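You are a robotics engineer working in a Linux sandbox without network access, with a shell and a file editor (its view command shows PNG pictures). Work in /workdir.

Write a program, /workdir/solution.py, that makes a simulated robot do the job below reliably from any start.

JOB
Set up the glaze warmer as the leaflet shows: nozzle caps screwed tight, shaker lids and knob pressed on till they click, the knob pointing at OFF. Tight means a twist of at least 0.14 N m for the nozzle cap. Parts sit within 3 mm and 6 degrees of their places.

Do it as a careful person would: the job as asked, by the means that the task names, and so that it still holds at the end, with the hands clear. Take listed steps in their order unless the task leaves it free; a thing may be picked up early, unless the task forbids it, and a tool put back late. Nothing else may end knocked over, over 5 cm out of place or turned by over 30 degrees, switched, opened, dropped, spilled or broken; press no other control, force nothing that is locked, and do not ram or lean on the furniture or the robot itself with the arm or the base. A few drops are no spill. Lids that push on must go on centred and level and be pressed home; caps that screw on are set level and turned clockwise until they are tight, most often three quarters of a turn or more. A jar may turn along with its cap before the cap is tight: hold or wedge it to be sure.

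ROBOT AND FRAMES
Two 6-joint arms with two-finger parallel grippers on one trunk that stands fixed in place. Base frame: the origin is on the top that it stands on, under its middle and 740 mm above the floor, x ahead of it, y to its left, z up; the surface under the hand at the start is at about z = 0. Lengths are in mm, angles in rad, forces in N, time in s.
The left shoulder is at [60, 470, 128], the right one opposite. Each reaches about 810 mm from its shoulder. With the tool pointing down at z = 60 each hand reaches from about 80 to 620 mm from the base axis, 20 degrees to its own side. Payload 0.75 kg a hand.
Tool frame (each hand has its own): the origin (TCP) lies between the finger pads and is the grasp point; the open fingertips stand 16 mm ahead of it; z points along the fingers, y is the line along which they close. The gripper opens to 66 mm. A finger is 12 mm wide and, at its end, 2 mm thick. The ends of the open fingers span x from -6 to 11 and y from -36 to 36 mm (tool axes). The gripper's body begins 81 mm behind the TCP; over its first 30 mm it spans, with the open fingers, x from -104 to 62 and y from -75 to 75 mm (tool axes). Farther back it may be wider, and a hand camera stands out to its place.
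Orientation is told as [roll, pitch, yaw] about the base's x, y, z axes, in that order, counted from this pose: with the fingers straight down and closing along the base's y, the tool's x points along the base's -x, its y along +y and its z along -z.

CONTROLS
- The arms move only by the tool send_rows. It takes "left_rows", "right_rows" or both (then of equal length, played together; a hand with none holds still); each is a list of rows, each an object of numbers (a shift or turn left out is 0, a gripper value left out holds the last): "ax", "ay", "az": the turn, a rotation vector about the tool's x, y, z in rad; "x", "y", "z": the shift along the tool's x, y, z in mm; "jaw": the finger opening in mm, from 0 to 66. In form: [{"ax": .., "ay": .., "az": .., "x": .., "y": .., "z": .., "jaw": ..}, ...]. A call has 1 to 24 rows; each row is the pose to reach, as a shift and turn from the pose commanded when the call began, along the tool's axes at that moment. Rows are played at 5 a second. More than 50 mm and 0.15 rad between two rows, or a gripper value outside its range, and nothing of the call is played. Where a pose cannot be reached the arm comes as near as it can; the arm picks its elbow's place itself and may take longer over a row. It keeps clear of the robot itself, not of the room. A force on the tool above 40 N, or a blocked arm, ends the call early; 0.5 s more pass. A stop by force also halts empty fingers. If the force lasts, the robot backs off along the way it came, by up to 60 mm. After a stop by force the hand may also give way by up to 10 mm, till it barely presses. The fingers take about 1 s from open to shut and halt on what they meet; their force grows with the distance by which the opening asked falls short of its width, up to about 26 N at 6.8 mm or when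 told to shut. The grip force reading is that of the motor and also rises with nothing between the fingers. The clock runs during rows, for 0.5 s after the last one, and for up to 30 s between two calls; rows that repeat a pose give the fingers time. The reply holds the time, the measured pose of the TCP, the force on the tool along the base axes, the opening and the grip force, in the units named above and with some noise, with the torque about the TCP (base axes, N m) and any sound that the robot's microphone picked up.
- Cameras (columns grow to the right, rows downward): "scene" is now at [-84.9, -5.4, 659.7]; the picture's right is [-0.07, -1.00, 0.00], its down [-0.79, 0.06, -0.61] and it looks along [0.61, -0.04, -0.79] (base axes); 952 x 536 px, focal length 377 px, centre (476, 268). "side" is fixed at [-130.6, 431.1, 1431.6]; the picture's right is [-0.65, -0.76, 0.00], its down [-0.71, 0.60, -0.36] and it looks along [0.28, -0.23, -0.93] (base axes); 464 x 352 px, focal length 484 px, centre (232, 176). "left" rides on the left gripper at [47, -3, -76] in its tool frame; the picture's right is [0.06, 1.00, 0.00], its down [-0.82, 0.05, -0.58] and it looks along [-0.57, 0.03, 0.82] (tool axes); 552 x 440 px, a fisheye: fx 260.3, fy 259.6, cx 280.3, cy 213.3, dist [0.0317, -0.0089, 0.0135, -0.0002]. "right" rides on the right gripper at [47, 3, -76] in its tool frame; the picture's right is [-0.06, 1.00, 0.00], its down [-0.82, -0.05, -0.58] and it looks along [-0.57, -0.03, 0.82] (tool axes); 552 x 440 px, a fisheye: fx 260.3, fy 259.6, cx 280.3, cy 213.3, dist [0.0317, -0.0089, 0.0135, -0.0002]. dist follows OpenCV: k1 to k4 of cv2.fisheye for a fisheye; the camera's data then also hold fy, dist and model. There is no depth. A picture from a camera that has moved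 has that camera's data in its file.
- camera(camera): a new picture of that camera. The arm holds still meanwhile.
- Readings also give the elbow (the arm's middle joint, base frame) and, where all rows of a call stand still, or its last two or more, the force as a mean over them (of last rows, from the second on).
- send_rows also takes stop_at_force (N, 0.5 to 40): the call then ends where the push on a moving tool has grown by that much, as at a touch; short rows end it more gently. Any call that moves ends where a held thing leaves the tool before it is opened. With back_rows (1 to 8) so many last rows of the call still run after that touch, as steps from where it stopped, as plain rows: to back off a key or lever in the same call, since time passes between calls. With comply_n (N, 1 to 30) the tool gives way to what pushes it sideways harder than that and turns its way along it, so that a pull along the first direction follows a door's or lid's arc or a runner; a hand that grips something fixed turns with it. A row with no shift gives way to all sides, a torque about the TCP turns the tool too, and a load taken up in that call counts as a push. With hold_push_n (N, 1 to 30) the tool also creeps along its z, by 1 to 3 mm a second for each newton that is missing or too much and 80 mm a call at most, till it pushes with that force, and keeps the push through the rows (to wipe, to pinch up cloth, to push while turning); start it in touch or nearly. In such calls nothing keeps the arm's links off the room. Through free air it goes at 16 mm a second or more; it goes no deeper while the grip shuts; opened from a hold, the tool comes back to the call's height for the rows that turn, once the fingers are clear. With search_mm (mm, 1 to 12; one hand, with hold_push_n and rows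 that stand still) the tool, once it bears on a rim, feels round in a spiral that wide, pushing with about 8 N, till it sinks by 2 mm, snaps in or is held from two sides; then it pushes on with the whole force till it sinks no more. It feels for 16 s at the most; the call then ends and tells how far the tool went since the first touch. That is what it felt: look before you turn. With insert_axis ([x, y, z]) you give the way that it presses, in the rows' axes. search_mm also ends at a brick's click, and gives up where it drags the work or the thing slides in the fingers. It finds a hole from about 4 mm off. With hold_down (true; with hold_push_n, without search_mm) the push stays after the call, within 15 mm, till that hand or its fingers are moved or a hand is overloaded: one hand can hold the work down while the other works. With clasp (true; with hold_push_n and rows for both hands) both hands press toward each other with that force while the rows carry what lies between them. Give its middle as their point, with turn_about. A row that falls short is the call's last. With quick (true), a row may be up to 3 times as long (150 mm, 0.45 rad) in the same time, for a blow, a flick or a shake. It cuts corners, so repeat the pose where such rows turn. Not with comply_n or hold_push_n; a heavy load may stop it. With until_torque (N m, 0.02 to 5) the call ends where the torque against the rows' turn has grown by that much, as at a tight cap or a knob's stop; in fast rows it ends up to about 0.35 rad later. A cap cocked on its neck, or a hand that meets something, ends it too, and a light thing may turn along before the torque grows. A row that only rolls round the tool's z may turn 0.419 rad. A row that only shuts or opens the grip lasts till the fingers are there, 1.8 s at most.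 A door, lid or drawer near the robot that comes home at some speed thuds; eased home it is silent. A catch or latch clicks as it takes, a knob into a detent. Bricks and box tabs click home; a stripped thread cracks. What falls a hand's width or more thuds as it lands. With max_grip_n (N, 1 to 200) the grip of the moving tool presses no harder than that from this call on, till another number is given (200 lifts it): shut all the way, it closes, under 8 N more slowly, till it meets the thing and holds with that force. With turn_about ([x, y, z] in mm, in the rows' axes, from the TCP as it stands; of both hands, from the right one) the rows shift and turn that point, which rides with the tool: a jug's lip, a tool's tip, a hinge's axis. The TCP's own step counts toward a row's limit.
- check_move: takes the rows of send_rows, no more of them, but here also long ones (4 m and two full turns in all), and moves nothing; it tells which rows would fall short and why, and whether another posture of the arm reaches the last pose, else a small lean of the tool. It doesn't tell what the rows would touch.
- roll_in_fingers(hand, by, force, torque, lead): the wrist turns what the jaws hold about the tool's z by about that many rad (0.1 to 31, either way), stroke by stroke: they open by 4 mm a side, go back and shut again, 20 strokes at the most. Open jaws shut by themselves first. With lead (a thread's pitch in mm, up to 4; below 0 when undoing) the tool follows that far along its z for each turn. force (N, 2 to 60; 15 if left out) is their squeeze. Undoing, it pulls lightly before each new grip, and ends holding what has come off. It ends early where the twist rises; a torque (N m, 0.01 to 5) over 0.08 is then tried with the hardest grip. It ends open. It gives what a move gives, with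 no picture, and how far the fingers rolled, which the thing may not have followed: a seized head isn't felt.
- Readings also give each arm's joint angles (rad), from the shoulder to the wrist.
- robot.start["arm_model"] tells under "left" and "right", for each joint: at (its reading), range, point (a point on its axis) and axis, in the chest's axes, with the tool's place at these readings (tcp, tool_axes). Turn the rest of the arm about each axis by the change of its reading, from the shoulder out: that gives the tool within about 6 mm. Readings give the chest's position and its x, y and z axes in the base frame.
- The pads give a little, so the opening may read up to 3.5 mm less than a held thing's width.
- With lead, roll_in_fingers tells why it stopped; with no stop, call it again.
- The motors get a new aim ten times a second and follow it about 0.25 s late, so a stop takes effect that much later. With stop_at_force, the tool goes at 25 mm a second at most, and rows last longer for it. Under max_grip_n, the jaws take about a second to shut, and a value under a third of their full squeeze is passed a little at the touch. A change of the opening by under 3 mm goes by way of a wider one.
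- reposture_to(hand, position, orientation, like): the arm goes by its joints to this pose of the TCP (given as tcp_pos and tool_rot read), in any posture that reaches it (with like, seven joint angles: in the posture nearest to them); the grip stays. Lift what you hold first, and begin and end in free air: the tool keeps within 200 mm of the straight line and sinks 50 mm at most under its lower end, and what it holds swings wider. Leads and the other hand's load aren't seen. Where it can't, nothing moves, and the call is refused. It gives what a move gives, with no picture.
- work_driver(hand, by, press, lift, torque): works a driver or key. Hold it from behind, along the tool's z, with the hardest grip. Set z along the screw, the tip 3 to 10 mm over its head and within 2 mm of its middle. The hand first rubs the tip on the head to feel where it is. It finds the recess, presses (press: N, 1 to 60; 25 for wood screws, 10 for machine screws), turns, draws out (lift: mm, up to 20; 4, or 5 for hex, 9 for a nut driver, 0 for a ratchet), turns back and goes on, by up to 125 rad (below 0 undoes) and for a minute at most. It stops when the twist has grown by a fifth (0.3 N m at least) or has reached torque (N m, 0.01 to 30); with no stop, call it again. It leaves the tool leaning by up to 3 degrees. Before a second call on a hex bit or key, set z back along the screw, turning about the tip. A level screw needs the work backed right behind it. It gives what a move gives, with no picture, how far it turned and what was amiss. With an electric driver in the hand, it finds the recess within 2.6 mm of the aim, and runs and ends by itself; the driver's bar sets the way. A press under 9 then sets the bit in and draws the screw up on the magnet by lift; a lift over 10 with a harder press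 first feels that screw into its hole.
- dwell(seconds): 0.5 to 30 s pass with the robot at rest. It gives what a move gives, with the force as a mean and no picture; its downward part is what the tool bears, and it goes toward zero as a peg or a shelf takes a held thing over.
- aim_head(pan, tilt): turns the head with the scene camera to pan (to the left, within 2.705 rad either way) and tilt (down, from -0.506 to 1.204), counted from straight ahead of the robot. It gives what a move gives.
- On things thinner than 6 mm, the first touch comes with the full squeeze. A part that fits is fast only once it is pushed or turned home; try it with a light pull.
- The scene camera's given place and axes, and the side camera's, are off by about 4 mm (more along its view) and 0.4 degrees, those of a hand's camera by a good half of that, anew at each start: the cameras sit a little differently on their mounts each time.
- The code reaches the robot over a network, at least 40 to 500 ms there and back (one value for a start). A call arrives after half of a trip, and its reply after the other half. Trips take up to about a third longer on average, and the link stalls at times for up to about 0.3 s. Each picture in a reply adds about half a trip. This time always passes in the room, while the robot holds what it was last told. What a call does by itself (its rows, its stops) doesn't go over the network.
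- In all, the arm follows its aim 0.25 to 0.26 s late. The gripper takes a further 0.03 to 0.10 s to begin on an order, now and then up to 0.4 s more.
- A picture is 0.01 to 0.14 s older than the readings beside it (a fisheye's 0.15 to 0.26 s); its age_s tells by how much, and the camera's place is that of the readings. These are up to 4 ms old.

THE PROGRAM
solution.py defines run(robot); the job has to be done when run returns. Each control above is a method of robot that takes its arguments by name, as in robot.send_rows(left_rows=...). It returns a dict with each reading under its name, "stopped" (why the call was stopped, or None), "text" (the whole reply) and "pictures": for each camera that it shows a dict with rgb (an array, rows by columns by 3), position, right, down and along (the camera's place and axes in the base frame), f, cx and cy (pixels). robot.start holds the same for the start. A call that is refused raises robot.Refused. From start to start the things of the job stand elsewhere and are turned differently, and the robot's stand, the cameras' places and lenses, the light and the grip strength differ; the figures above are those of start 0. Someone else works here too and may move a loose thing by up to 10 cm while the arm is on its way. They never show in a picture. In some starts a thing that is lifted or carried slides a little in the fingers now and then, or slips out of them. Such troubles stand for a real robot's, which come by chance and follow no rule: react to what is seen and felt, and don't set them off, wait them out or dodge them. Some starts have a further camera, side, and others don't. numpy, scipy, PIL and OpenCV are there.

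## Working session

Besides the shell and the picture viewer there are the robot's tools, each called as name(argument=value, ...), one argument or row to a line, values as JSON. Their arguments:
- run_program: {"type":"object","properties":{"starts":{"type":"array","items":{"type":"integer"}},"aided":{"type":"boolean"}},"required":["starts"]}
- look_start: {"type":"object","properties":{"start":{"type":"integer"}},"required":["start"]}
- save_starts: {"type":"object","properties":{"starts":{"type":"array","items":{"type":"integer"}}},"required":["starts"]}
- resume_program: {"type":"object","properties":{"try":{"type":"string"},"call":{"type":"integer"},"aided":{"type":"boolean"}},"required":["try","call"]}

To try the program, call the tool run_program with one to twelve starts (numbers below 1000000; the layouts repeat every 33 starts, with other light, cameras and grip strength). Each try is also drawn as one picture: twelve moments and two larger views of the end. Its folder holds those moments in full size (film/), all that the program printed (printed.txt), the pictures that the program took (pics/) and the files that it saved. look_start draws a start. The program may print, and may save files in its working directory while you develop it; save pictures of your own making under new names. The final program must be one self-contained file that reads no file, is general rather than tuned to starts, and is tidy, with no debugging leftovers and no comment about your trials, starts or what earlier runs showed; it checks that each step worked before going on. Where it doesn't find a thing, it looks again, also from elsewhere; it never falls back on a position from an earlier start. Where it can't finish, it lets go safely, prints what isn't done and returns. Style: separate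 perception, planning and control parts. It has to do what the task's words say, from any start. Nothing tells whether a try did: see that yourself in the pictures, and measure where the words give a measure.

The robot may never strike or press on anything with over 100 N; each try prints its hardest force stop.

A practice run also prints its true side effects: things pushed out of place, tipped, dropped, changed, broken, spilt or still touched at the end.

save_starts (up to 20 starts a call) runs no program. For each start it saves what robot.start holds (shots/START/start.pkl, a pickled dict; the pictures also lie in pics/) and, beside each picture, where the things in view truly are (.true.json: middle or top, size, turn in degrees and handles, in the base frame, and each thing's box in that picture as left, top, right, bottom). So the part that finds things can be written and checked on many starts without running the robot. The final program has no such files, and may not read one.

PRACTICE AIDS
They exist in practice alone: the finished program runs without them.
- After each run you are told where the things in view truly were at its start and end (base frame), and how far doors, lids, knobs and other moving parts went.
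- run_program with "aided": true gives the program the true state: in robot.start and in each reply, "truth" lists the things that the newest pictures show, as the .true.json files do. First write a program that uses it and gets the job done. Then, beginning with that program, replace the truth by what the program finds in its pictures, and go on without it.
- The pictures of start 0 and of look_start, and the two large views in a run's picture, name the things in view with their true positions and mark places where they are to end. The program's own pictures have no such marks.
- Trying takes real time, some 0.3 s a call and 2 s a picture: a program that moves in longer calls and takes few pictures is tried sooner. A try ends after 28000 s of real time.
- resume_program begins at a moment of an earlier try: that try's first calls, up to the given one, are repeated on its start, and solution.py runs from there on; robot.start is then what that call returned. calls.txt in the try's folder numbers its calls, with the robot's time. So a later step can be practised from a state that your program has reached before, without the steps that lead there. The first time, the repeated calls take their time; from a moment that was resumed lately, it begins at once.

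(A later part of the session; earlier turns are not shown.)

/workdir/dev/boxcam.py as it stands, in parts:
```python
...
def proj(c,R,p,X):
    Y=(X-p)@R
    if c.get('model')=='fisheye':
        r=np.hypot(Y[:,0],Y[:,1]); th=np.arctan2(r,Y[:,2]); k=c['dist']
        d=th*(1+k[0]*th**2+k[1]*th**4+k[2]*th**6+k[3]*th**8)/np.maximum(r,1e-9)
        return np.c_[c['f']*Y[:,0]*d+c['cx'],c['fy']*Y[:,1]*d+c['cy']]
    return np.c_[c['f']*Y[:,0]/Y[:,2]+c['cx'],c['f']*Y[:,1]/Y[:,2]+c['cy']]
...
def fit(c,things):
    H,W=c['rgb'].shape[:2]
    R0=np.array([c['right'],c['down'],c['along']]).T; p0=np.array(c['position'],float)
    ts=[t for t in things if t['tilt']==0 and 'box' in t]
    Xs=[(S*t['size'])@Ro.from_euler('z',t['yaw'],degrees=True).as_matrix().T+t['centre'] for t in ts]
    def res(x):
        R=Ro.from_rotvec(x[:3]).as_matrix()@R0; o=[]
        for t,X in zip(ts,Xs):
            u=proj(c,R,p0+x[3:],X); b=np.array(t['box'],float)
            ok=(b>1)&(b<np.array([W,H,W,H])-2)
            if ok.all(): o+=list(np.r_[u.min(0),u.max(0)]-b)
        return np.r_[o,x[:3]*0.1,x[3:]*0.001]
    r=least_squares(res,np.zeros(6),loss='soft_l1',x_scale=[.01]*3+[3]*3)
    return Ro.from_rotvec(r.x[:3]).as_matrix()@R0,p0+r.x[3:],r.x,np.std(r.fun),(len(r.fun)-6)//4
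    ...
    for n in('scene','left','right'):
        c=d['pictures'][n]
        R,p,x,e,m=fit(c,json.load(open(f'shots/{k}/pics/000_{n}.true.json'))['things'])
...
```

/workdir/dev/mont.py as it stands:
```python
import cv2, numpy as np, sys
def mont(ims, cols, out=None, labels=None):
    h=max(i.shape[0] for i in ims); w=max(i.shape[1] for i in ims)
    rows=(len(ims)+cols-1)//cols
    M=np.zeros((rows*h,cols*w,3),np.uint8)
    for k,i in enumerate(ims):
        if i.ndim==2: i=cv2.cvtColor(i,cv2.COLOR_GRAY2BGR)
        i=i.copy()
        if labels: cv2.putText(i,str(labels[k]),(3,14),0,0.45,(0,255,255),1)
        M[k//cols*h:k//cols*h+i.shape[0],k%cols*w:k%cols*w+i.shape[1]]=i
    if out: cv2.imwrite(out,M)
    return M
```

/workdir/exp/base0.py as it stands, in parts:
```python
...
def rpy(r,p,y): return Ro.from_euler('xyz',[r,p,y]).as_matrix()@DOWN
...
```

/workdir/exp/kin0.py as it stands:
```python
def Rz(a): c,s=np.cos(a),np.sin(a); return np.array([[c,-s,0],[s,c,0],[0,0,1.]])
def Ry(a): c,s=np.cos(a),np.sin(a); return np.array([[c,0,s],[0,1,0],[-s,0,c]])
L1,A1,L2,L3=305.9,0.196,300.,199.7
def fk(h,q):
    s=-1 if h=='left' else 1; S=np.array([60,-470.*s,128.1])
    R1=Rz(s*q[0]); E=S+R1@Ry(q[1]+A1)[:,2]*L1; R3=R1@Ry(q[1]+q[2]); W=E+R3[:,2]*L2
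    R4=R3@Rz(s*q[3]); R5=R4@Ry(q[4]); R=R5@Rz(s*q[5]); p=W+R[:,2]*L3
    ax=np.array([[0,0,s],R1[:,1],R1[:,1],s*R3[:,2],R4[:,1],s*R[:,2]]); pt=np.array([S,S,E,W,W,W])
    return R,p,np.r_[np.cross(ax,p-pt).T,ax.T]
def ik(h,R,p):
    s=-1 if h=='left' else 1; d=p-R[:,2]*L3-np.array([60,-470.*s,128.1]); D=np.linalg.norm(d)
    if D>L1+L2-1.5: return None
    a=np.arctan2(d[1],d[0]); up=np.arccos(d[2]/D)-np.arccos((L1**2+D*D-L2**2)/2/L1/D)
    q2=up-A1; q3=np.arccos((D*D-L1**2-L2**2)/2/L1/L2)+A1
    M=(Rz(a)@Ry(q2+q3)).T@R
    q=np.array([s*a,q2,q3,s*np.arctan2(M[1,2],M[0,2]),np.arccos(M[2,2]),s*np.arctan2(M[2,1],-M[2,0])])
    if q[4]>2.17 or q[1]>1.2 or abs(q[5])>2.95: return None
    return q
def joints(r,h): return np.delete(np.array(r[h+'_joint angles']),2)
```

run_program(
  starts=[33,7,1,28,19,22,12,31,6,13],
  aided=true,
)

```text
start 33: the program ran to its end; ended at 143 s after 115 calls; force stops 0; side effects: none; picture: runs/004_start33/film.png
truly, at the start (base frame, mm): water insert middle [461.0, 375.0, 55.0], turned -77.0 degrees; well plate middle [320.0, 315.0, 31.0], turned -90.0 degrees; chocolate glaze bottle middle [411.0, 160.0, 71.0], turned 77.0 degrees; strawberry glaze bottle middle [141.0, 230.0, 59.0], turned 71.0 degrees; pandan glaze bottle middle [134.0, 84.0, 59.0], turned -109.0 degrees; red sugar shaker middle [121.0, -190.0, 20.0], turned 90.0 degrees; yellow sugar shaker middle [107.0, -263.0, 20.0], turned 89.0 degrees; blue sugar shaker middle [148.0, -353.0, 30.0], turned -110.0 degrees; dial thermometer middle [464.0, -387.0, 15.0], turned 0.0 degrees; nozzle cap middle [375.0, -175.0, 33.0], turned -90.0 degrees; nozzle cap middle [375.0, -253.0, 33.0], turned -90.0 degrees; nozzle cap middle [384.0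, -442.0, 12.0], turned 133.0 degrees; shaker lid middle [297.0, -175.0, 20.0], turned -90.0 degrees; shaker lid middle [310.0, -245.0, 20.0], turned 115.0 degrees; shaker lid middle [258.0, -375.0, 20.0], turned 140.0 degrees; heat knob middle [436.0, -228.0, 23.0], turned 78.0 degrees
truly, at the end (base frame, mm): water insert middle [461.0, 375.0, 55.0], turned -77.0 degrees; well plate middle [320.0, 315.0, 31.0], turned -90.0 degrees; chocolate glaze bottle middle [411.0, 160.0, 71.0], turned 77.0 degrees; strawberry glaze bottle middle [141.0, 230.0, 59.0], turned 71.0 degrees; pandan glaze bottle middle [134.0, 84.0, 59.0], turned -109.0 degrees; red sugar shaker middle [121.0, -190.0, 20.0], turned 90.0 degrees; yellow sugar shaker middle [107.0, -263.0, 20.0], turned 89.0 degrees; blue sugar shaker middle [148.0, -353.0, 30.0], turned -110.0 degrees; dial thermometer middle [464.0, -387.0, 15.0], turned 0.0 degrees; nozzle cap middle [375.0, -175.0, 33.0], turned -90.0 degrees; nozzle cap middle [375.0, -253.0, 33.0], turned -90.0 degrees; nozzle cap middle [384.0, -442.0, 12.0], turned 133.0 degrees; shaker lid middle [297.0, -175.0, 20.0], turned -90.0 degrees; shaker lid middle [310.0, -245.0, 20.0], turned 115.0 degrees; shaker lid middle [258.0, -375.0, 20.0], turned 140.0 degrees; heat knob middle [436.0, -228.0, 23.0], turned 78.0 degrees
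t0 7262.061277151108
t1 7433.464955568314

start 7: the program ran to its end; ended at 111 s after 115 calls; force stops 0; side effects: none; picture: runs/004_start7/film.png
truly, at the start (base frame, mm): water insert middle [425.0, 365.0, 55.0], turned -90.0 degrees; well plate middle [320.0, 365.0, 31.0], turned -90.0 degrees; chocolate glaze bottle middle [274.0, 531.0, 59.0], turned 146.0 degrees; strawberry glaze bottle middle [178.0, 274.0, 33.0], turned 40.0 degrees; pandan glaze bottle middle [117.0, 270.0, 59.0], turned -51.0 degrees; red sugar shaker middle [239.0, -125.0, 42.0], turned -179.0 degrees; yellow sugar shaker middle [193.0, -218.0, 42.0], turned 158.0 degrees; blue sugar shaker middle [102.0, -317.0, 20.0], turned -90.0 degrees; dial thermometer middle [418.0, -63.0, 22.0], turned 179.0 degrees; nozzle cap middle [375.0, -125.0, 33.0], turned -90.0 degrees; nozzle cap middle [390.0, -200.0, 33.0], turned -116.0 degrees; nozzle cap middle [363.0, -378.0, 21.0], turned -98.0 degrees; shaker lid middle [297.0, -125.0, 20.0], turned -90.0 degrees; shaker lid middle [297.0, -203.0, 20.0], turned -90.0 degrees; shaker lid middle [289.0, -365.0, 8.0], turned 179.0 degrees; heat knob middle [444.0, -150.0, 23.0], turned -90.0 degrees
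truly, at the end (base frame, mm): water insert middle [425.0, 365.0, 55.0], turned -90.0 degrees; well plate middle [320.0, 365.0, 31.0], turned -90.0 degrees; chocolate glaze bottle middle [274.0, 531.0, 59.0], turned 146.0 degrees; strawberry glaze bottle middle [178.0, 274.0, 33.0], turned 40.0 degrees; pandan glaze bottle middle [117.0, 270.0, 59.0], turned -51.0 degrees; red sugar shaker middle [239.0, -125.0, 42.0], turned -179.0 degrees; yellow sugar shaker middle [193.0, -218.0, 42.0], turned 158.0 degrees; blue sugar shaker middle [102.0, -317.0, 20.0], turned -90.0 degrees; dial thermometer middle [418.0, -63.0, 22.0], turned 179.0 degrees; nozzle cap middle [375.0, -125.0, 33.0], turned -90.0 degrees; nozzle cap middle [390.0, -200.0, 33.0], turned -116.0 degrees; nozzle cap middle [363.0, -378.0, 21.0], turned -98.0 degrees; shaker lid middle [297.0, -125.0, 20.0], turned -90.0 degrees; shaker lid middle [297.0, -203.0, 20.0], turned -90.0 degrees; shaker lid middle [289.0, -365.0, 8.0], turned 179.0 degrees; heat knob middle [444.0, -150.0, 23.0], turned -90.0 degrees
t0 7266.224353790283
t1 7417.963379859924

start 1: the program ran to its end; ended at 11 s after 11 calls; force stops 1, the hardest at 40 N; side effects: none; picture: runs/004_start1/film.png
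truly, at the start (base frame, mm): water insert middle [549.0, 332.0, 53.0], turned 106.0 degrees; well plate middle [370.0, 265.0, 31.0], turned -90.0 degrees; chocolate glaze bottle middle [484.0, 119.0, 71.0], turned 169.0 degrees; strawberry glaze bottle middle [194.0, 425.0, 63.0], turned -99.0 degrees; pandan glaze bottle middle [137.0, 293.0, 21.0], turned -180.0 degrees; red sugar shaker middle [170.0, -251.0, 20.0], turned -90.0 degrees; yellow sugar shaker middle [290.0, -311.0, 42.0], turned 147.0 degrees; blue sugar shaker middle [190.0, -375.0, 30.0], turned -132.0 degrees; dial thermometer middle [463.0, -482.0, 10.0], turned 133.0 degrees; nozzle cap middle [408.0, -201.0, 33.0], turned -59.0 degrees; nozzle cap middle [444.0, -310.0, 33.0], turned 100.0 degrees; nozzle cap middle [401.0, -397.0, 33.0], turned -155.0 degrees; shaker lid middle [347.0, -225.0, 20.0], turned -90.0 degrees; shaker lid middle [361.0, -313.0, 20.0], turned 42.0 degrees; shaker lid middle [323.0, -447.0, 17.0], turned -21.0 degrees; heat knob middle [502.0, -214.0, 23.0], turned -175.0 degrees
truly, at the end (base frame, mm): water insert middle [549.0, 332.0, 53.0], turned 106.0 degrees; well plate middle [370.0, 265.0, 31.0], turned -90.0 degrees; chocolate glaze bottle middle [484.0, 119.0, 71.0], turned 169.0 degrees; strawberry glaze bottle middle [194.0, 425.0, 63.0], turned -99.0 degrees; pandan glaze bottle middle [137.0, 293.0, 21.0], turned -180.0 degrees; red sugar shaker middle [170.0, -251.0, 20.0], turned -90.0 degrees; yellow sugar shaker middle [290.0, -311.0, 42.0], turned 147.0 degrees; blue sugar shaker middle [190.0, -375.0, 30.0], turned -132.0 degrees; dial thermometer middle [463.0, -482.0, 10.0], turned 133.0 degrees; nozzle cap middle [408.0, -201.0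, 33.0], turned -59.0 degrees; nozzle cap middle [444.0, -310.0, 33.0], turned 100.0 degrees; nozzle cap middle [401.0, -397.0, 33.0], turned -155.0 degrees; shaker lid middle [347.0, -225.0, 20.0], turned -90.0 degrees; shaker lid middle [361.0, -313.0, 20.0], turned 42.0 degrees; shaker lid middle [323.0, -447.0, 17.0], turned -21.0 degrees; heat knob middle [502.0, -214.0, 23.0], turned -175.0 degrees
t0 7237.751023054123
stopped in row 12 (left hand): the force on the tool passed its limit at 40 N (the readings are from after the stop); the commanded pose is now the measured one
t1 7260.191385507584

start 28: the program ran to its end; ended at 10 s after 11 calls; force stops 0; side effects: none; picture: runs/004_start28/film.png
truly, at the start (base frame, mm): water insert middle [488.0, 420.0, 55.0], turned -74.0 degrees; well plate middle [370.0, 365.0, 31.0], turned -90.0 degrees; chocolate glaze bottle middle [249.0, 529.0, 59.0], turned -108.0 degrees; strawberry glaze bottle middle [172.0, 298.0, 59.0], turned -97.0 degrees; pandan glaze bottle middle [501.0, 117.0, 71.0], turned 104.0 degrees; red sugar shaker middle [188.0, -117.0, 30.0], turned -178.0 degrees; yellow sugar shaker middle [157.0, -188.0, 20.0], turned 85.0 degrees; blue sugar shaker middle [265.0, -330.0, 42.0], turned 111.0 degrees; dial thermometer middle [498.0, -4.0, 22.0], turned -67.0 degrees; nozzle cap middle [451.0, -83.0, 33.0], turned -138.0 degrees; nozzle cap middle [452.0, -202.0, 33.0], turned -89.0 degrees; nozzle cap middle [413.0, -359.0, 26.0], turned 168.0 degrees; shaker lid middle [331.0, -93.0, 20.0], turned -96.0 degrees; shaker lid middle [368.0, -192.0, 20.0], turned 64.0 degrees; shaker lid middle [347.0, -281.0, 20.0], turned -90.0 degrees; heat knob middle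 [570.0, -161.0, 11.0], turned 157.0 degrees
truly, at the end (base frame, mm): water insert middle [488.0, 420.0, 55.0], turned -74.0 degrees; well plate middle [370.0, 365.0, 31.0], turned -90.0 degrees; chocolate glaze bottle middle [249.0, 529.0, 59.0], turned -108.0 degrees; strawberry glaze bottle middle [172.0, 298.0, 59.0], turned -97.0 degrees; pandan glaze bottle middle [501.0, 117.0, 71.0], turned 104.0 degrees; red sugar shaker middle [188.0, -117.0, 30.0], turned -178.0 degrees; yellow sugar shaker middle [157.0, -188.0, 20.0], turned 85.0 degrees; blue sugar shaker middle [265.0, -330.0, 42.0], turned 111.0 degrees; dial thermometer middle [498.0, -4.0, 22.0], turned -67.0 degrees; nozzle cap middle [451.0, -83.0, 33.0], turned -138.0 degrees; nozzle cap middle [452.0, -202.0, 33.0], turned -89.0 degrees; nozzle cap middle [413.0, -359.0, 26.0], turned 168.0 degrees; shaker lid middle [331.0, -93.0, 20.0], turned -96.0 degrees; shaker lid middle [368.0, -192.0, 20.0], turned 64.0 degrees; shaker lid middle [347.0, -281.0, 20.0], turned -90.0 degrees; heat knob middle [570.0, -161.0, 11.0], turned 157.0 degrees
t0 7209.103353023529
t1 7229.841623544693

start 19: the program ran to its end; ended at 10 s after 11 calls; force stops 1, the hardest at 40 N; side effects: none; picture: runs/004_start19/film.png
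truly, at the start (base frame, mm): water insert middle [519.0, 345.0, 55.0], turned -66.0 degrees; well plate middle [370.0, 265.0, 31.0], turned -90.0 degrees; chocolate glaze bottle middle [271.0, 371.0, 71.0], turned -19.0 degrees; strawberry glaze bottle middle [105.0, 225.0, 21.0], turned -131.0 degrees; pandan glaze bottle middle [179.0, 320.0, 59.0], turned -146.0 degrees; red sugar shaker middle [156.0, -284.0, 20.0], turned -89.0 degrees; yellow sugar shaker middle [267.0, -303.0, 42.0], turned -90.0 degrees; blue sugar shaker middle [185.0, -417.0, 30.0], turned 118.0 degrees; dial thermometer middle [564.0, -424.0, 10.0], turned -180.0 degrees; nozzle cap middle [406.0, -209.0, 33.0], turned 15.0 degrees; nozzle cap middle [439.0, -358.0, 33.0], turned -89.0 degrees; nozzle cap middle [403.0, -458.0, 26.0], turned 123.0 degrees; shaker lid middle [288.0, -197.0, 20.0], turned 96.0 degrees; shaker lid middle [347.0, -303.0, 20.0], turned -90.0 degrees; shaker lid middle [330.0, -394.0, 20.0], turned -124.0 degrees; heat knob middle [541.0, -264.0, 17.0], turned 103.0 degrees
truly, at the end (base frame, mm): water insert middle [519.0, 345.0, 55.0], turned -66.0 degrees; well plate middle [370.0, 265.0, 31.0], turned -90.0 degrees; chocolate glaze bottle middle [271.0, 371.0, 71.0], turned -19.0 degrees; strawberry glaze bottle middle [105.0, 225.0, 21.0], turned -131.0 degrees; pandan glaze bottle middle [179.0, 320.0, 59.0], turned -146.0 degrees; red sugar shaker middle [156.0, -284.0, 20.0], turned -89.0 degrees; yellow sugar shaker middle [267.0, -303.0, 42.0], turned -90.0 degrees; blue sugar shaker middle [185.0, -417.0, 30.0], turned 118.0 degrees; dial thermometer middle [564.0, -424.0, 10.0], turned -180.0 degrees; nozzle cap middle [406.0, -209.0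, 33.0], turned 15.0 degrees; nozzle cap middle [439.0, -358.0, 33.0], turned -89.0 degrees; nozzle cap middle [403.0, -458.0, 26.0], turned 123.0 degrees; shaker lid middle [288.0, -197.0, 20.0], turned 96.0 degrees; shaker lid middle [347.0, -303.0, 20.0], turned -90.0 degrees; shaker lid middle [330.0, -394.0, 20.0], turned -124.0 degrees; heat knob middle [541.0, -264.0, 17.0], turned 103.0 degrees
t0 7236.980823755264
stopped in row 13 (left hand): the force on the tool passed its limit at 40 N (the readings are from after the stop); the commanded pose is now the measured one
t1 7256.6295528411865

start 22: the program ran to its end; ended at 10 s after 11 calls; force stops 0; side effects: none; picture: runs/004_start22/film.png
truly, at the start (base frame, mm): water insert middle [475.0, 365.0, 55.0], turned -90.0 degrees; well plate middle [370.0, 365.0, 31.0], turned -90.0 degrees; chocolate glaze bottle middle [154.0, -60.0, 21.0], turned 120.0 degrees; strawberry glaze bottle middle [185.0, 298.0, 59.0], turned -108.0 degrees; pandan glaze bottle middle [103.0, -145.0, 59.0], turned 161.0 degrees; red sugar shaker middle [239.0, -108.0, 42.0], turned -124.0 degrees; yellow sugar shaker middle [171.0, -197.0, 20.0], turned 90.0 degrees; blue sugar shaker middle [166.0, -266.0, 20.0], turned -92.0 degrees; dial thermometer middle [521.0, -304.0, 20.0], turned 69.0 degrees; nozzle cap middle [423.0, -108.0, 33.0], turned -6.0 degrees; nozzle cap middle [449.0, -196.0, 33.0], turned -18.0 degrees; nozzle cap middle [391.0, -358.0, 21.0], turned -112.0 degrees; shaker lid middle [337.0, -125.0, 20.0], turned -1.0 degrees; shaker lid middle [347.0, -203.0, 20.0], turned -90.0 degrees; shaker lid middle [330.0, -323.0, 20.0], turned 9.0 degrees; heat knob middle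 [513.0, -177.0, 23.0], turned 159.0 degrees
truly, at the end (base frame, mm): water insert middle [475.0, 365.0, 55.0], turned -90.0 degrees; well plate middle [370.0, 365.0, 31.0], turned -90.0 degrees; chocolate glaze bottle middle [154.0, -60.0, 21.0], turned 120.0 degrees; strawberry glaze bottle middle [185.0, 298.0, 59.0], turned -108.0 degrees; pandan glaze bottle middle [103.0, -145.0, 59.0], turned 161.0 degrees; red sugar shaker middle [239.0, -108.0, 42.0], turned -124.0 degrees; yellow sugar shaker middle [171.0, -197.0, 20.0], turned 90.0 degrees; blue sugar shaker middle [166.0, -266.0, 20.0], turned -92.0 degrees; dial thermometer middle [521.0, -304.0, 20.0], turned 69.0 degrees; nozzle cap middle [423.0, -108.0, 33.0], turned -6.0 degrees; nozzle cap middle [449.0, -196.0, 33.0], turned -18.0 degrees; nozzle cap middle [391.0, -358.0, 21.0], turned -112.0 degrees; shaker lid middle [337.0, -125.0, 20.0], turned -1.0 degrees; shaker lid middle [347.0, -203.0, 20.0], turned -90.0 degrees; shaker lid middle [330.0, -323.0, 20.0], turned 9.0 degrees; heat knob middle [513.0, -177.0, 23.0], turned 159.0 degrees
t0 7209.554802179337
t1 7229.980289697647

start 12: the program ran to its end; ended at 13 s after 11 calls; force stops 0; side effects: none; picture: runs/004_start12/film.png
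truly, at the start (base frame, mm): water insert middle [461.0, 453.0, 53.0], turned -162.0 degrees; well plate middle [270.0, 415.0, 31.0], turned -90.0 degrees; chocolate glaze bottle middle [191.0, 523.0, 71.0], turned -4.0 degrees; strawberry glaze bottle middle [142.0, 357.0, 71.0], turned -130.0 degrees; pandan glaze bottle middle [125.0, 672.0, 21.0], turned 169.0 degrees; red sugar shaker middle [180.0, -79.0, 42.0], turned 163.0 degrees; yellow sugar shaker middle [167.0, -153.0, 42.0], turned -90.0 degrees; blue sugar shaker middle [141.0, -257.0, 42.0], turned 175.0 degrees; dial thermometer middle [456.0, -227.0, 16.0], turned 89.0 degrees; nozzle cap middle [380.0, -51.0, 33.0], turned -166.0 degrees; nozzle cap middle [308.0, -180.0, 33.0], turned 17.0 degrees; nozzle cap middle [352.0, -265.0, 33.0], turned -59.0 degrees; shaker lid middle [289.0, -75.0, 20.0], turned -62.0 degrees; shaker lid middle [247.0, -153.0, 20.0], turned -90.0 degrees; shaker lid middle [234.0, -259.0, 20.0], turned 1.0 degrees; heat knob middle [493.0, -124.0, 11.0], turned -144.0 degrees
truly, at the end (base frame, mm): water insert middle [461.0, 453.0, 53.0], turned -162.0 degrees; well plate middle [270.0, 415.0, 31.0], turned -90.0 degrees; chocolate glaze bottle middle [191.0, 523.0, 71.0], turned -4.0 degrees; strawberry glaze bottle middle [142.0, 357.0, 71.0], turned -130.0 degrees; pandan glaze bottle middle [125.0, 672.0, 21.0], turned 169.0 degrees; red sugar shaker middle [180.0, -79.0, 42.0], turned 163.0 degrees; yellow sugar shaker middle [167.0, -153.0, 42.0], turned -90.0 degrees; blue sugar shaker middle [141.0, -257.0, 42.0], turned 175.0 degrees; dial thermometer middle [456.0, -227.0, 16.0], turned 89.0 degrees; nozzle cap middle [380.0, -51.0, 33.0], turned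 -166.0 degrees; nozzle cap middle [308.0, -180.0, 33.0], turned 17.0 degrees; nozzle cap middle [352.0, -265.0, 33.0], turned -59.0 degrees; shaker lid middle [289.0, -75.0, 20.0], turned -62.0 degrees; shaker lid middle [247.0, -153.0, 20.0], turned -90.0 degrees; shaker lid middle [234.0, -259.0, 20.0], turned 1.0 degrees; heat knob middle [493.0, -124.0, 11.0], turned -144.0 degrees
t0 7209.484192371368
t1 7232.392726421356

start 31: the program ran to its end; ended at 11 s after 11 calls; force stops 0; side effects: none; picture: runs/004_start31/film.png
truly, at the start (base frame, mm): water insert middle [555.0, 360.0, 53.0], turned -180.0 degrees; well plate middle [370.0, 315.0, 31.0], turned -90.0 degrees; chocolate glaze bottle middle [290.0, 246.0, 71.0], turned 88.0 degrees; strawberry glaze bottle middle [247.0, 399.0, 71.0], turned 160.0 degrees; pandan glaze bottle middle [624.0, 281.0, 21.0], turned -87.0 degrees; red sugar shaker middle [238.0, -157.0, 42.0], turned -121.0 degrees; yellow sugar shaker middle [273.0, -347.0, 42.0], turned -1.0 degrees; blue sugar shaker middle [273.0, -412.0, 30.0], turned -29.0 degrees; dial thermometer middle [524.0, -222.0, 17.0], turned 97.0 degrees; nozzle cap middle [425.0, -175.0, 33.0], turned -90.0 degrees; nozzle cap middle [470.0, -235.0, 33.0], turned -100.0 degrees; nozzle cap middle [446.0, -376.0, 33.0], turned 115.0 degrees; shaker lid middle [347.0, -175.0, 20.0], turned -90.0 degrees; shaker lid middle [309.0, -246.0, 20.0], turned 36.0 degrees; shaker lid middle [350.0, -383.0, 20.0], turned 133.0 degrees; heat knob middle [495.0, -135.0, 23.0], turned -8.0 degrees
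truly, at the end (base frame, mm): water insert middle [555.0, 360.0, 53.0], turned -180.0 degrees; well plate middle [370.0, 315.0, 31.0], turned -90.0 degrees; chocolate glaze bottle middle [290.0, 246.0, 71.0], turned 88.0 degrees; strawberry glaze bottle middle [247.0, 399.0, 71.0], turned 160.0 degrees; pandan glaze bottle middle [624.0, 281.0, 21.0], turned -87.0 degrees; red sugar shaker middle [238.0, -157.0, 42.0], turned -121.0 degrees; yellow sugar shaker middle [273.0, -347.0, 42.0], turned -1.0 degrees; blue sugar shaker middle [273.0, -412.0, 30.0], turned -29.0 degrees; dial thermometer middle [524.0, -222.0, 17.0], turned 97.0 degrees; nozzle cap middle [425.0, -175.0, 33.0], turned -90.0 degrees; nozzle cap middle [470.0, -235.0, 33.0], turned -100.0 degrees; nozzle cap middle [446.0, -376.0, 33.0], turned 115.0 degrees; shaker lid middle [347.0, -175.0, 20.0], turned -90.0 degrees; shaker lid middle [309.0, -246.0, 20.0], turned 36.0 degrees; shaker lid middle [350.0, -383.0, 20.0], turned 133.0 degrees; heat knob middle [495.0, -135.0, 23.0], turned -8.0 degrees
t0 7212.717185974121
t1 7235.3180429935455

start 6: the program ran to its end; ended at 11 s after 11 calls; force stops 0; side effects: none; picture: runs/004_start6/film.png
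truly, at the start (base frame, mm): water insert middle [499.0, 451.0, 55.0], turned -96.0 degrees; well plate middle [370.0, 365.0, 31.0], turned -90.0 degrees; chocolate glaze bottle middle [289.0, 392.0, 71.0], turned -56.0 degrees; strawberry glaze bottle middle [135.0, 336.0, 21.0], turned 91.0 degrees; pandan glaze bottle middle [178.0, 161.0, 59.0], turned -139.0 degrees; red sugar shaker middle [242.0, -131.0, 42.0], turned 20.0 degrees; yellow sugar shaker middle [291.0, -210.0, 42.0], turned 86.0 degrees; blue sugar shaker middle [193.0, -265.0, 30.0], turned 54.0 degrees; dial thermometer middle [551.0, -235.0, 16.0], turned -154.0 degrees; nozzle cap middle [425.0, -125.0, 33.0], turned -90.0 degrees; nozzle cap middle [452.0, -204.0, 33.0], turned 167.0 degrees; nozzle cap middle [441.0, -274.0, 33.0], turned -157.0 degrees; shaker lid middle [351.0, -135.0, 20.0], turned 127.0 degrees; shaker lid middle [347.0, -203.0, 20.0], turned -90.0 degrees; shaker lid middle [319.0, -349.0, 17.0], turned -121.0 degrees; heat knob middle [522.0, -167.0, 23.0], turned -173.0 degrees
truly, at the end (base frame, mm): water insert middle [499.0, 451.0, 55.0], turned -96.0 degrees; well plate middle [370.0, 365.0, 31.0], turned -90.0 degrees; chocolate glaze bottle middle [289.0, 392.0, 71.0], turned -56.0 degrees; strawberry glaze bottle middle [135.0, 336.0, 21.0], turned 91.0 degrees; pandan glaze bottle middle [178.0, 161.0, 59.0], turned -139.0 degrees; red sugar shaker middle [242.0, -131.0, 42.0], turned 20.0 degrees; yellow sugar shaker middle [291.0, -210.0, 42.0], turned 86.0 degrees; blue sugar shaker middle [193.0, -265.0, 30.0], turned 54.0 degrees; dial thermometer middle [551.0, -235.0, 16.0], turned -154.0 degrees; nozzle cap middle [425.0, -125.0, 33.0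], turned -90.0 degrees; nozzle cap middle [452.0, -204.0, 33.0], turned 167.0 degrees; nozzle cap middle [441.0, -274.0, 33.0], turned -157.0 degrees; shaker lid middle [351.0, -135.0, 20.0], turned 127.0 degrees; shaker lid middle [347.0, -203.0, 20.0], turned -90.0 degrees; shaker lid middle [319.0, -349.0, 17.0], turned -121.0 degrees; heat knob middle [522.0, -167.0, 23.0], turned -173.0 degrees
t0 7235.086482524872
t1 7255.514953374863

start 13: the program ran to its end; ended at 116 s after 115 calls; force stops 0; side effects: none; picture: runs/004_start13/film.png
truly, at the start (base frame, mm): water insert middle [493.0, 426.0, 53.0], turned -81.0 degrees; well plate middle [320.0, 365.0, 31.0], turned -90.0 degrees; chocolate glaze bottle middle [142.0, 232.0, 59.0], turned 170.0 degrees; strawberry glaze bottle middle [195.0, 306.0, 71.0], turned -45.0 degrees; pandan glaze bottle middle [119.0, 9.0, 59.0], turned -95.0 degrees; red sugar shaker middle [217.0, -125.0, 42.0], turned -90.0 degrees; yellow sugar shaker middle [121.0, -233.0, 20.0], turned -90.0 degrees; blue sugar shaker middle [125.0, -330.0, 20.0], turned 93.0 degrees; dial thermometer middle [245.0, -323.0, 22.0], turned -109.0 degrees; nozzle cap middle [403.0, -153.0, 33.0], turned 88.0 degrees; nozzle cap middle [375.0, -203.0, 33.0], turned -90.0 degrees; nozzle cap middle [341.0, -271.0, 33.0], turned -99.0 degrees; shaker lid middle [308.0, -100.0, 20.0], turned -123.0 degrees; shaker lid middle [297.0, -203.0, 20.0], turned -90.0 degrees; shaker lid middle [278.0, -263.0, 20.0], turned -8.0 degrees; heat knob middle [493.0, -179.0, 17.0], turned 113.0 degrees
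truly, at the end (base frame, mm): water insert middle [493.0, 426.0, 53.0], turned -81.0 degrees; well plate middle [320.0, 365.0, 31.0], turned -90.0 degrees; chocolate glaze bottle middle [142.0, 232.0, 59.0], turned 170.0 degrees; strawberry glaze bottle middle [195.0, 306.0, 71.0], turned -45.0 degrees; pandan glaze bottle middle [119.0, 9.0, 59.0], turned -95.0 degrees; red sugar shaker middle [217.0, -125.0, 42.0], turned -90.0 degrees; yellow sugar shaker middle [121.0, -233.0, 20.0], turned -90.0 degrees; blue sugar shaker middle [125.0, -330.0, 20.0], turned 93.0 degrees; dial thermometer middle [245.0, -323.0, 22.0], turned -109.0 degrees; nozzle cap middle [403.0, -153.0, 33.0], turned 88.0 degrees; nozzle cap middle [375.0, -203.0, 33.0], turned -90.0 degrees; nozzle cap middle [341.0, -271.0, 33.0], turned -99.0 degrees; shaker lid middle [308.0, -100.0, 20.0], turned -123.0 degrees; shaker lid middle [297.0, -203.0, 20.0], turned -90.0 degrees; shaker lid middle [278.0, -263.0, 20.0], turned -8.0 degrees; heat knob middle [493.0, -179.0, 17.0], turned 113.0 degrees
t0 7239.94412446022
t1 7399.951569080353
```

```bash
cd /workdir; ls runs
```

```text
003_start0
004_start1
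004_start12
004_start13
004_start19
004_start22
004_start28
004_start31
004_start33
004_start6
004_start7
```

```bash
cd /workdir; cat exp/base0.py exp/kin0.py - > dev/t.py <<'E'
np.set_printoptions(precision=2,suppress=True,linewidth=220)
for s in (1,19):
    log=pickle.load(open(f'runs/004_start{s}/log.pkl','rb'))
    for i,(n,k,r) in enumerate(log):
        if r['stopped']: print(s,i,len(k['left_rows']),r['left_tcp_pos'],r['right_tcp_pos'],r['cmd']['left'][1],joints(r,'left'),r['left_force'],r['right_force'])
for s in (7,):
  log=pickle.load(open(f'runs/004_start{s}/log.pkl','rb'))
  print(log[0][2]['left_tool_rot'],log[0][2]['right_tool_rot'])
  h='left'; last=None
  for i,(n,k,r) in enumerate(log[:60]):
        if h+'_rows' in k or n=='dwell':
            q=ik(h,rpy(*r[h+'_tool_rot']),np.array(r[h+'_tcp_pos'])); qc=ik(h,*r['cmd'][h])
            if last is not None and i>11 and i<38: print(i,n[:1],len(k.get('left_rows',[])),'dcmd',np.round(1e3*(qc-last[0])),'dq',np.round(1e3*(q-last[1])),'lag',np.round(1e3*(qc-q)),r[h+'_force'])
            last=qc,q
for k in range(12):
    d=pickle.load(open(f'shots/{k}/start.pkl','rb')); print(k,d['left_tcp_pos'],d['left_tool_rot'],d['right_tcp_pos'],d['right_tool_rot'])
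E
python3 dev/t.py
```

```text
1 1 12 [330.4, 533.6, 323.0] [335.5, -557.3, 319.5] [330. 560. 330.] [-0.25 -0.22  1.49  0.04  1.88 -0.25] [5.0, 0.3, 8.6] [6.2, -2.5, 8.1]
19 1 13 [330.2, 533.8, 322.2] [335.9, -556.8, 319.0] [330. 560. 330.] [-0.26 -0.23  1.5   0.03  1.87 -0.26] [5.2, 1.3, 8.3] [6.1, -3.2, 9.2]
[0.007, 0.005, 0.0] [-0.01, 0.009, 0.0]
12 s 4 dcmd [ 226. -326.  476.   -2. -350.   26.] dq [ 229. -283.  460.   -9. -350.   24.] lag [  1. -29.   6.   1.  -1.   1.] [11.2, -11.6, 2.2]
13 s 2 dcmd [-0. -1. -1.  0.  0. -2.] dq [ 1. -1.  1. -0. -0. -0.] lag [  0. -30.   5.   1.  -1.  -1.] [8.1, -8.2, -1.1]
14 s 1 dcmd [ 25.  27. -52.  -3.   8.  12.] dq [ 23.   1. -42.  -1.   7.  14.] lag [ 2. -3. -5.  0.  0. -3.] [-5.4, 6.0, -5.6]
15 s 1 dcmd [ 0.  5. -6. -1.  4.  0.] dq [ 1. -1. -3. -0. -3. -1.] lag [ 2.  3. -8. -0.  7. -1.] [-5.3, 8.3, -5.9]
16 s 2 dcmd [ -4. -16.  10.  16.  10.  -6.] dq [-0.  1. -3. 15. 19. -2.] lag [ -2. -14.   5.   1.  -2.  -5.] [-0.1, -1.7, -2.4]
17 s 1 dcmd [-25.  24. -32.  19.  50.   7.] dq [-25.  -0. -14.  14.  42.  -1.] lag [ -2.  10. -12.   5.   6.   3.] [-8.0, 7.9, -5.1]
18 s 1 dcmd [ -2.   7. -20.  26.   8.  -9.] dq [ -2.   4. -19.  26.   8.  -3.] lag [ -2.  13. -13.   6.   5.  -3.] [-9.4, 10.4, -4.6]
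19 s 1 dcmd [-14.  57. -22. -63.  35. -24.] dq [-15.  55. -20. -53.  29. -29.] lag [ -1.  15. -16.  -5.  11.   1.] [-11.1, 10.6, -5.3]
20 s 2 dcmd [ -8.   1.  -6.   7.   5. -10.] dq [ -5.   5. -11.  -0.   9.  -5.] lag [ -4.  11. -11.   3.   7.  -3.] [-11.6, 10.9, -5.7]
21 d 0 dcmd [0. 0. 0. 0. 0. 0.] dq [-0.  1. -2. -0.  1. -0.] lag [-4. 10. -8.  3.  6. -3.] [-8.8, 8.8, -3.8]
22 s 1 dcmd [  20.  -67.  112.  -27. -130.   38.] dq [  13.  -26.   97.  -21. -119.   28.] lag [  3. -31.   7.  -4.  -5.   7.] [12.1, -12.1, 1.6]
23 s 1 dcmd [ 23. -20. -46. -21.  51.  -0.] dq [ 24. -23. -31. -19.  43.   8.] lag [  2. -28.  -9.  -5.   3.  -1.] [2.5, -1.3, -7.7]
24 s 1 dcmd [ 1.  2. -4. -1.  7.  0.] dq [ 1. -1. -2. -1.  1.  1.] lag [  2. -25. -11.  -6.   9.  -2.] [1.8, -1.0, -7.3]
25 s 1 dcmd [-1.  1. -2.  0. -0. -1.] dq [-1. -1. -2. -0.  1. -1.] lag [  1. -23. -11.  -5.   7.  -3.] [1.1, -0.8, -6.2]
26 s 2 dcmd [ 12.   5.  10. -12. -16.  13.] dq [ 14.   1.  -4. -15.  -4.   7.] lag [ -2. -19.   4.  -2.  -5.   3.] [3.1, -2.9, -1.3]
27 s 1 dcmd [-28.  28.  -9.  31.  -5. -40.] dq [-24.  -1.   1.  26.  -8. -26.] lag [ -5.  10.  -7.   4.  -2. -11.] [-9.8, 9.7, -2.7]
28 s 1 dcmd [-0. -0.  1. -0. -3.  7.] dq [-1.  1. -2.  2.  1. -2.] lag [-4.  9. -4.  2. -7. -2.] [-7.6, 8.4, -2.4]
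29 s 1 dcmd [ 2. -0. -3. -2.  3.  1.] dq [ 0. -0. -3. -0. -0.  0.] lag [-2.  9. -5.  0. -3. -2.] [-9.4, 8.9, -4.2]
30 d 0 dcmd [0. 0. 0. 0. 0. 0.] dq [-0.  1. -2.  0.  1. -0.] lag [-2.  8. -3.  0. -5. -2.] [-7.8, 8.0, -3.4]
31 s 1 dcmd [ 1.  3. -2. -1. -1.  0.] dq [-0.  1. -1. -0. -0. -0.] lag [-1.  9. -4. -1. -5. -1.] [-7.6, 8.2, -2.5]
32 s 1 dcmd [ 1.  0. -3.  2. -0. -0.] dq [-1.  2. -3. -0. -1. -1.] lag [ 0.  8. -4.  1. -5. -1.] [-8.9, 10.9, -3.2]
33 s 1 dcmd [ -1. -13.  22.   6. -21.   0.] dq [  0.   1.  11.   2. -21.  -1.] lag [-1. -6.  7.  4. -5.  1.] [5.5, -5.0, 4.9]
34 s 1 dcmd [ -6. -74. 103.   1. -38. -21.] dq [  1. -58. 109.   2. -40. -11.] lag [ -7. -22.   1.   4.  -3.  -9.] [11.5, -12.1, 2.5]
35 s 2 dcmd [ 2.  5. -4.  5.  6.  0.] dq [-1. -3.  6.  5.  0. -2.] lag [ -5. -14.  -9.   3.   3.  -7.] [2.2, -3.3, -4.2]
36 s 1 dcmd [  4. -31.  41.  27. -24.  28.] dq [ -0. -27.  34.  25. -21.  21.] lag [ -0. -18.  -2.   5.   0.  -0.] [9.9, -10.9, 3.0]
37 s 6 dcmd [-450. -488.  504.   -9.    8.   56.] dq [-454. -496.  504.    2.    0.   46.] lag [  4. -10.  -2.  -5.   8.  10.] [10.6, -5.5, 1.0]
0 [346.0, 78.0, 244.3] [0.011, 0.007, -0.002] [313.7, -165.3, 245.1] [-0.01, 0.007, 0.0]
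1 [339.4, 101.8, 244.5] [0.01, 0.007, -0.002] [396.4, -470.2, 239.4] [-0.002, 0.01, 0.004]
2 [318.0, 156.4, 244.9] [0.01, 0.007, -0.002] [343.6, -86.2, 244.0] [-0.011, 0.009, 0.0]
3 [403.5, 308.9, 245.4] [0.005, 0.01, 0.0] [286.9, -41.9, 243.2] [-0.014, 0.007, 0.002]
4 [286.0, 209.4, 303.3] [0.007, 0.009, -0.002] [284.9, -57.5, 285.0] [-0.012, 0.005, 0.002]
5 [348.3, 232.9, 245.8] [0.007, 0.007, 0.0] [341.2, -95.6, 244.2] [-0.009, 0.009, 0.0]
6 [313.5, 165.8, 244.7] [0.01, 0.007, -0.002] [274.0, -94.8, 291.3] [-0.011, 0.005, 0.002]
7 [294.0, 198.2, 311.0] [0.007, 0.005, 0.0] [337.9, -106.1, 243.7] [-0.01, 0.009, 0.0]
8 [330.9, 127.2, 244.5] [0.011, 0.009, 0.0] [315.8, -160.3, 245.2] [-0.009, 0.007, 0.002]
9 [344.9, 81.3, 244.1] [0.011, 0.007, -0.002] [348.4, -232.1, 245.7] [-0.007, 0.006, 0.0]
10 [290.2, 16.1, 243.4] [0.013, 0.007, 0.0] [308.7, -282.0, 315.4] [-0.003, 0.009, 0.004]
11 [341.6, 95.7, 244.3] [0.01, 0.007, 0.0] [396.4, -469.9, 239.4] [0.0, 0.007, 0.0]
```

```bash
cd /workdir; cat > dev/t.py <<'E'
import sys; sys.path.insert(0,'dev')
from mont import *
import pickle
from boxcam import proj
log=pickle.load(open('runs/003_start0/log.pkl','rb'))
c=[r['pictures']['scene'] for n,k,r in log[1:] if 'scene' in r['pictures']][0]
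R=np.array([c['right'],c['down'],c['along']]).T; p=np.array(c['position'])
def ortho(z,x0,x1,y0,y1,s,grid):
    X,Y=np.meshgrid(np.arange(x1,x0,-1/s),np.arange(y1,y0,-1/s),indexing='ij')
    u=proj(c,R,p,np.c_[X.ravel(),Y.ravel(),X.ravel()*0+z]).reshape(*X.shape,2).astype('f4')
    im=cv2.remap(c['rgb'][...,::-1],u[...,0]-.5,u[...,1]-.5,cv2.INTER_CUBIC)
    for x in range(x0,x1,grid):
        v=int((x1-x)*s); im[v:v+1,::4]=(255,0,255); cv2.putText(im,str(x),(0,v),0,.4,(0,0,255))
    for y in range(y0,y1,grid):
        v=int((y1-y)*s); im[::4,v:v+1]=(255,0,255); cv2.putText(im,str(y),(v,12),0,.4,(0,0,255))
    return im
a=ortho(0,-200,900,-1000,900,.7,100)
b=cv2.resize(c['rgb'][225:380,350:616,::-1],None,fx=5,fy=5,interpolation=cv2.INTER_CUBIC)
mont([a,b],1,'v/a.png')
E
python3 dev/t.py
```

```text
(no output)
```

View /workdir/v/a.png

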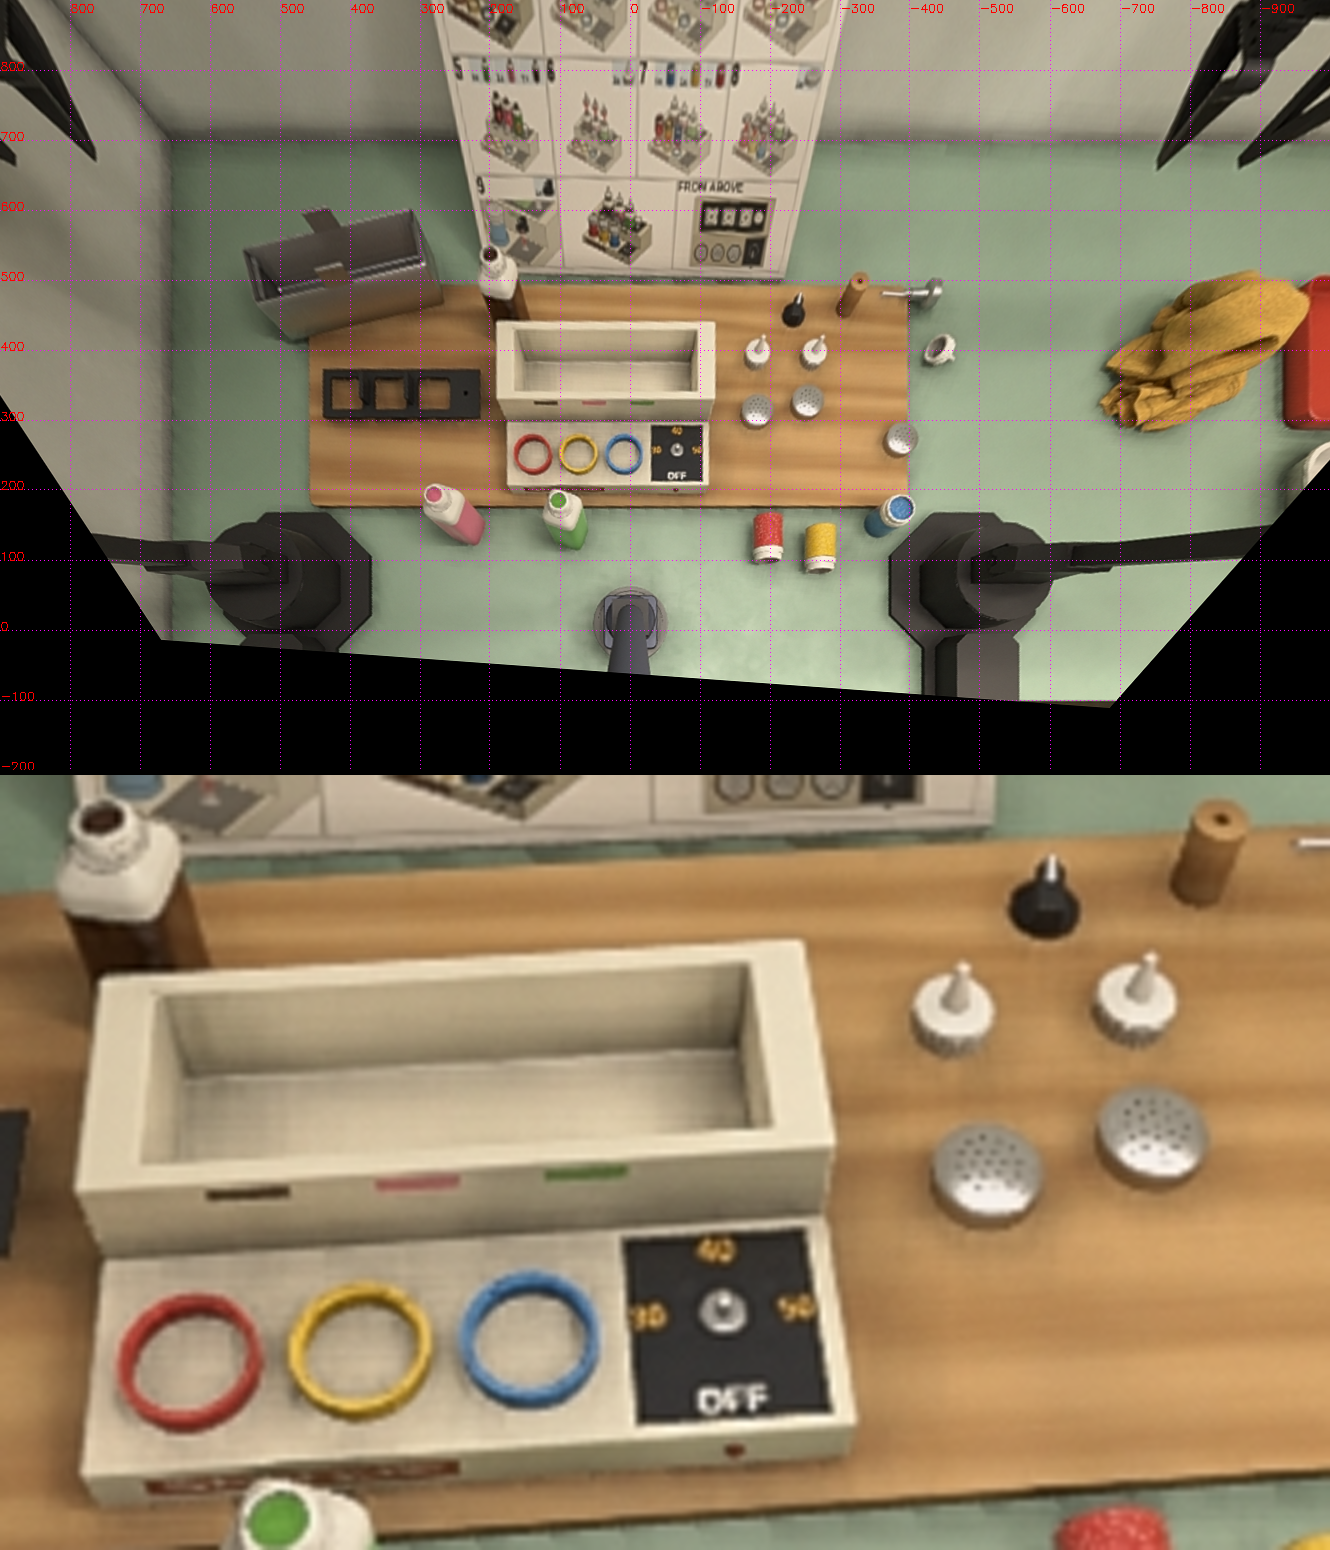

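```bash
cd /workdir; cat >> dev/t.py <<'E'
np.set_printoptions(precision=1,suppress=True)
def at(u,v,z,raw=False):
    if not raw: u=350+u/5; v=225+(v-775)/5
    d=R@[(u-c['cx'])/c['f'],(v-c['cy'])/c['f'],1]; return p+d*(z-p[2])/d[2]
print('bottom',at(92,1508,12),at(848,1455,12))
for z in (34,38,42): print('deck',at(82,1472,z),at(857,1420,z),at(103,1260,z),at(822,1217,z))
for z in (76,82,88): print('top',at(77,1190,z),at(836,1146,z),at(100,978,z),at(803,940,z),'in',at(158,993,z),at(750,961,z),at(773,1126,z),at(140,1163,z))
print('rings',at(190,1360,46),at(360,1349,46),at(529,1336,46),'dial',at(622,1238,38),at(806,1229,38),at(833,1411,38),at(636,1425,38),at(722,1311,39))
print('stand',at(1200,885,12),at(1220,820,60),at(1220,820,55))
print('labels',at(248,1193,76),at(417,1183,76),at(586,1173,76))
print('leaflet',at(366,243,5,1),at(549,235,5,1),[ (at(555,94,z,1)) for z in (200,250,300)])
E
python3 dev/t.py; python3 -c "
import sys; sys.path.insert(0,'dev')
from mont import *
d='runs/003_start0/pics/'
def cr(n,x,y,w,h,s):
    return cv2.resize(cv2.imread(d+n+'.png')[::-1,::-1][y:y+h,x:x+w],None,fx=s,fy=s,interpolation=cv2.INTER_CUBIC)
g=lambda i:(255*(i/255.)**.6).astype('u1')
mont([cr('057_right',190,180,170,120,4),cr('067_right',210,180,113,80,6),g(cr('062_right',215,205,113,80,6)),g(cr('051_left',170,100,260,184,2.6)),g(cr('046_left',195,15,226,160,3)),g(cr('041_left',200,120,260,184,2.6))],2,'v/b.png')
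"
```

```text
bottom [190.2 167.6  12. ] [ 190.7 -104.7   12. ]
deck [194.3 166.5  34. ] [ 194.2 -106.4   34. ] [278.6 167.4  34. ] [ 277.7 -105.1   34. ]
deck [192.5 165.4  38. ] [ 192.4 -105.7   38. ] [276.3 166.3  38. ] [ 275.4 -104.4   38. ]
deck [190.7 164.3  42. ] [ 190.6 -105.1   42. ] [274.  165.2  42. ] [ 273.1 -103.8   42. ]
top [283.8 167.9  76. ] [ 282.8 -107.5   76. ] [380.7 169.2  76. ] [ 380.  -107.8   76. ] in [371.7 145.9  76. ] [370.9 -85.6  76. ] [293.1 -85.5  76. ] [293.7 146.3  76. ]
top [280.  166.1  82. ] [ 279.  -106.4   82. ] [376.  167.4  82. ] [ 375.2 -106.7   82. ] in [367.  144.4  82. ] [366.2 -84.7  82. ] [289.3 -84.7  82. ] [289.8 144.7  82. ]
top [276.2 164.4  88. ] [ 275.2 -105.4   88. ] [371.2 165.6  88. ] [ 370.4 -105.7   88. ] in [362.3 142.8  88. ] [361.6 -83.9  88. ] [285.4 -83.8  88. ] [285.9 143.1  88. ]
rings [228.6 129.2  46. ] [228.6  68.9  46. ] [229.4   8.4  46. ] dial [271.8 -28.   38. ] [270.7 -97.7  38. ] [196.4 -97.7  38. ] [196.1 -27.7  38. ] [238.  -62.4  39. ]
stand [ 449.8 -301.8   12. ] [ 445.7 -297.8   60. ] [ 450.1 -300.2   55. ]
labels [278.1 106.4  76. ] [277.9  45.7  76. ] [277.8 -15.4  76. ]
leaflet [504.5 206.1   5. ] [ 498.8 -218.7    5. ] [array([ 769.6, -254.5,  200. ]), array([ 676.7, -227.4,  250. ]), array([ 583.7, -200.3,  300. ])]
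```

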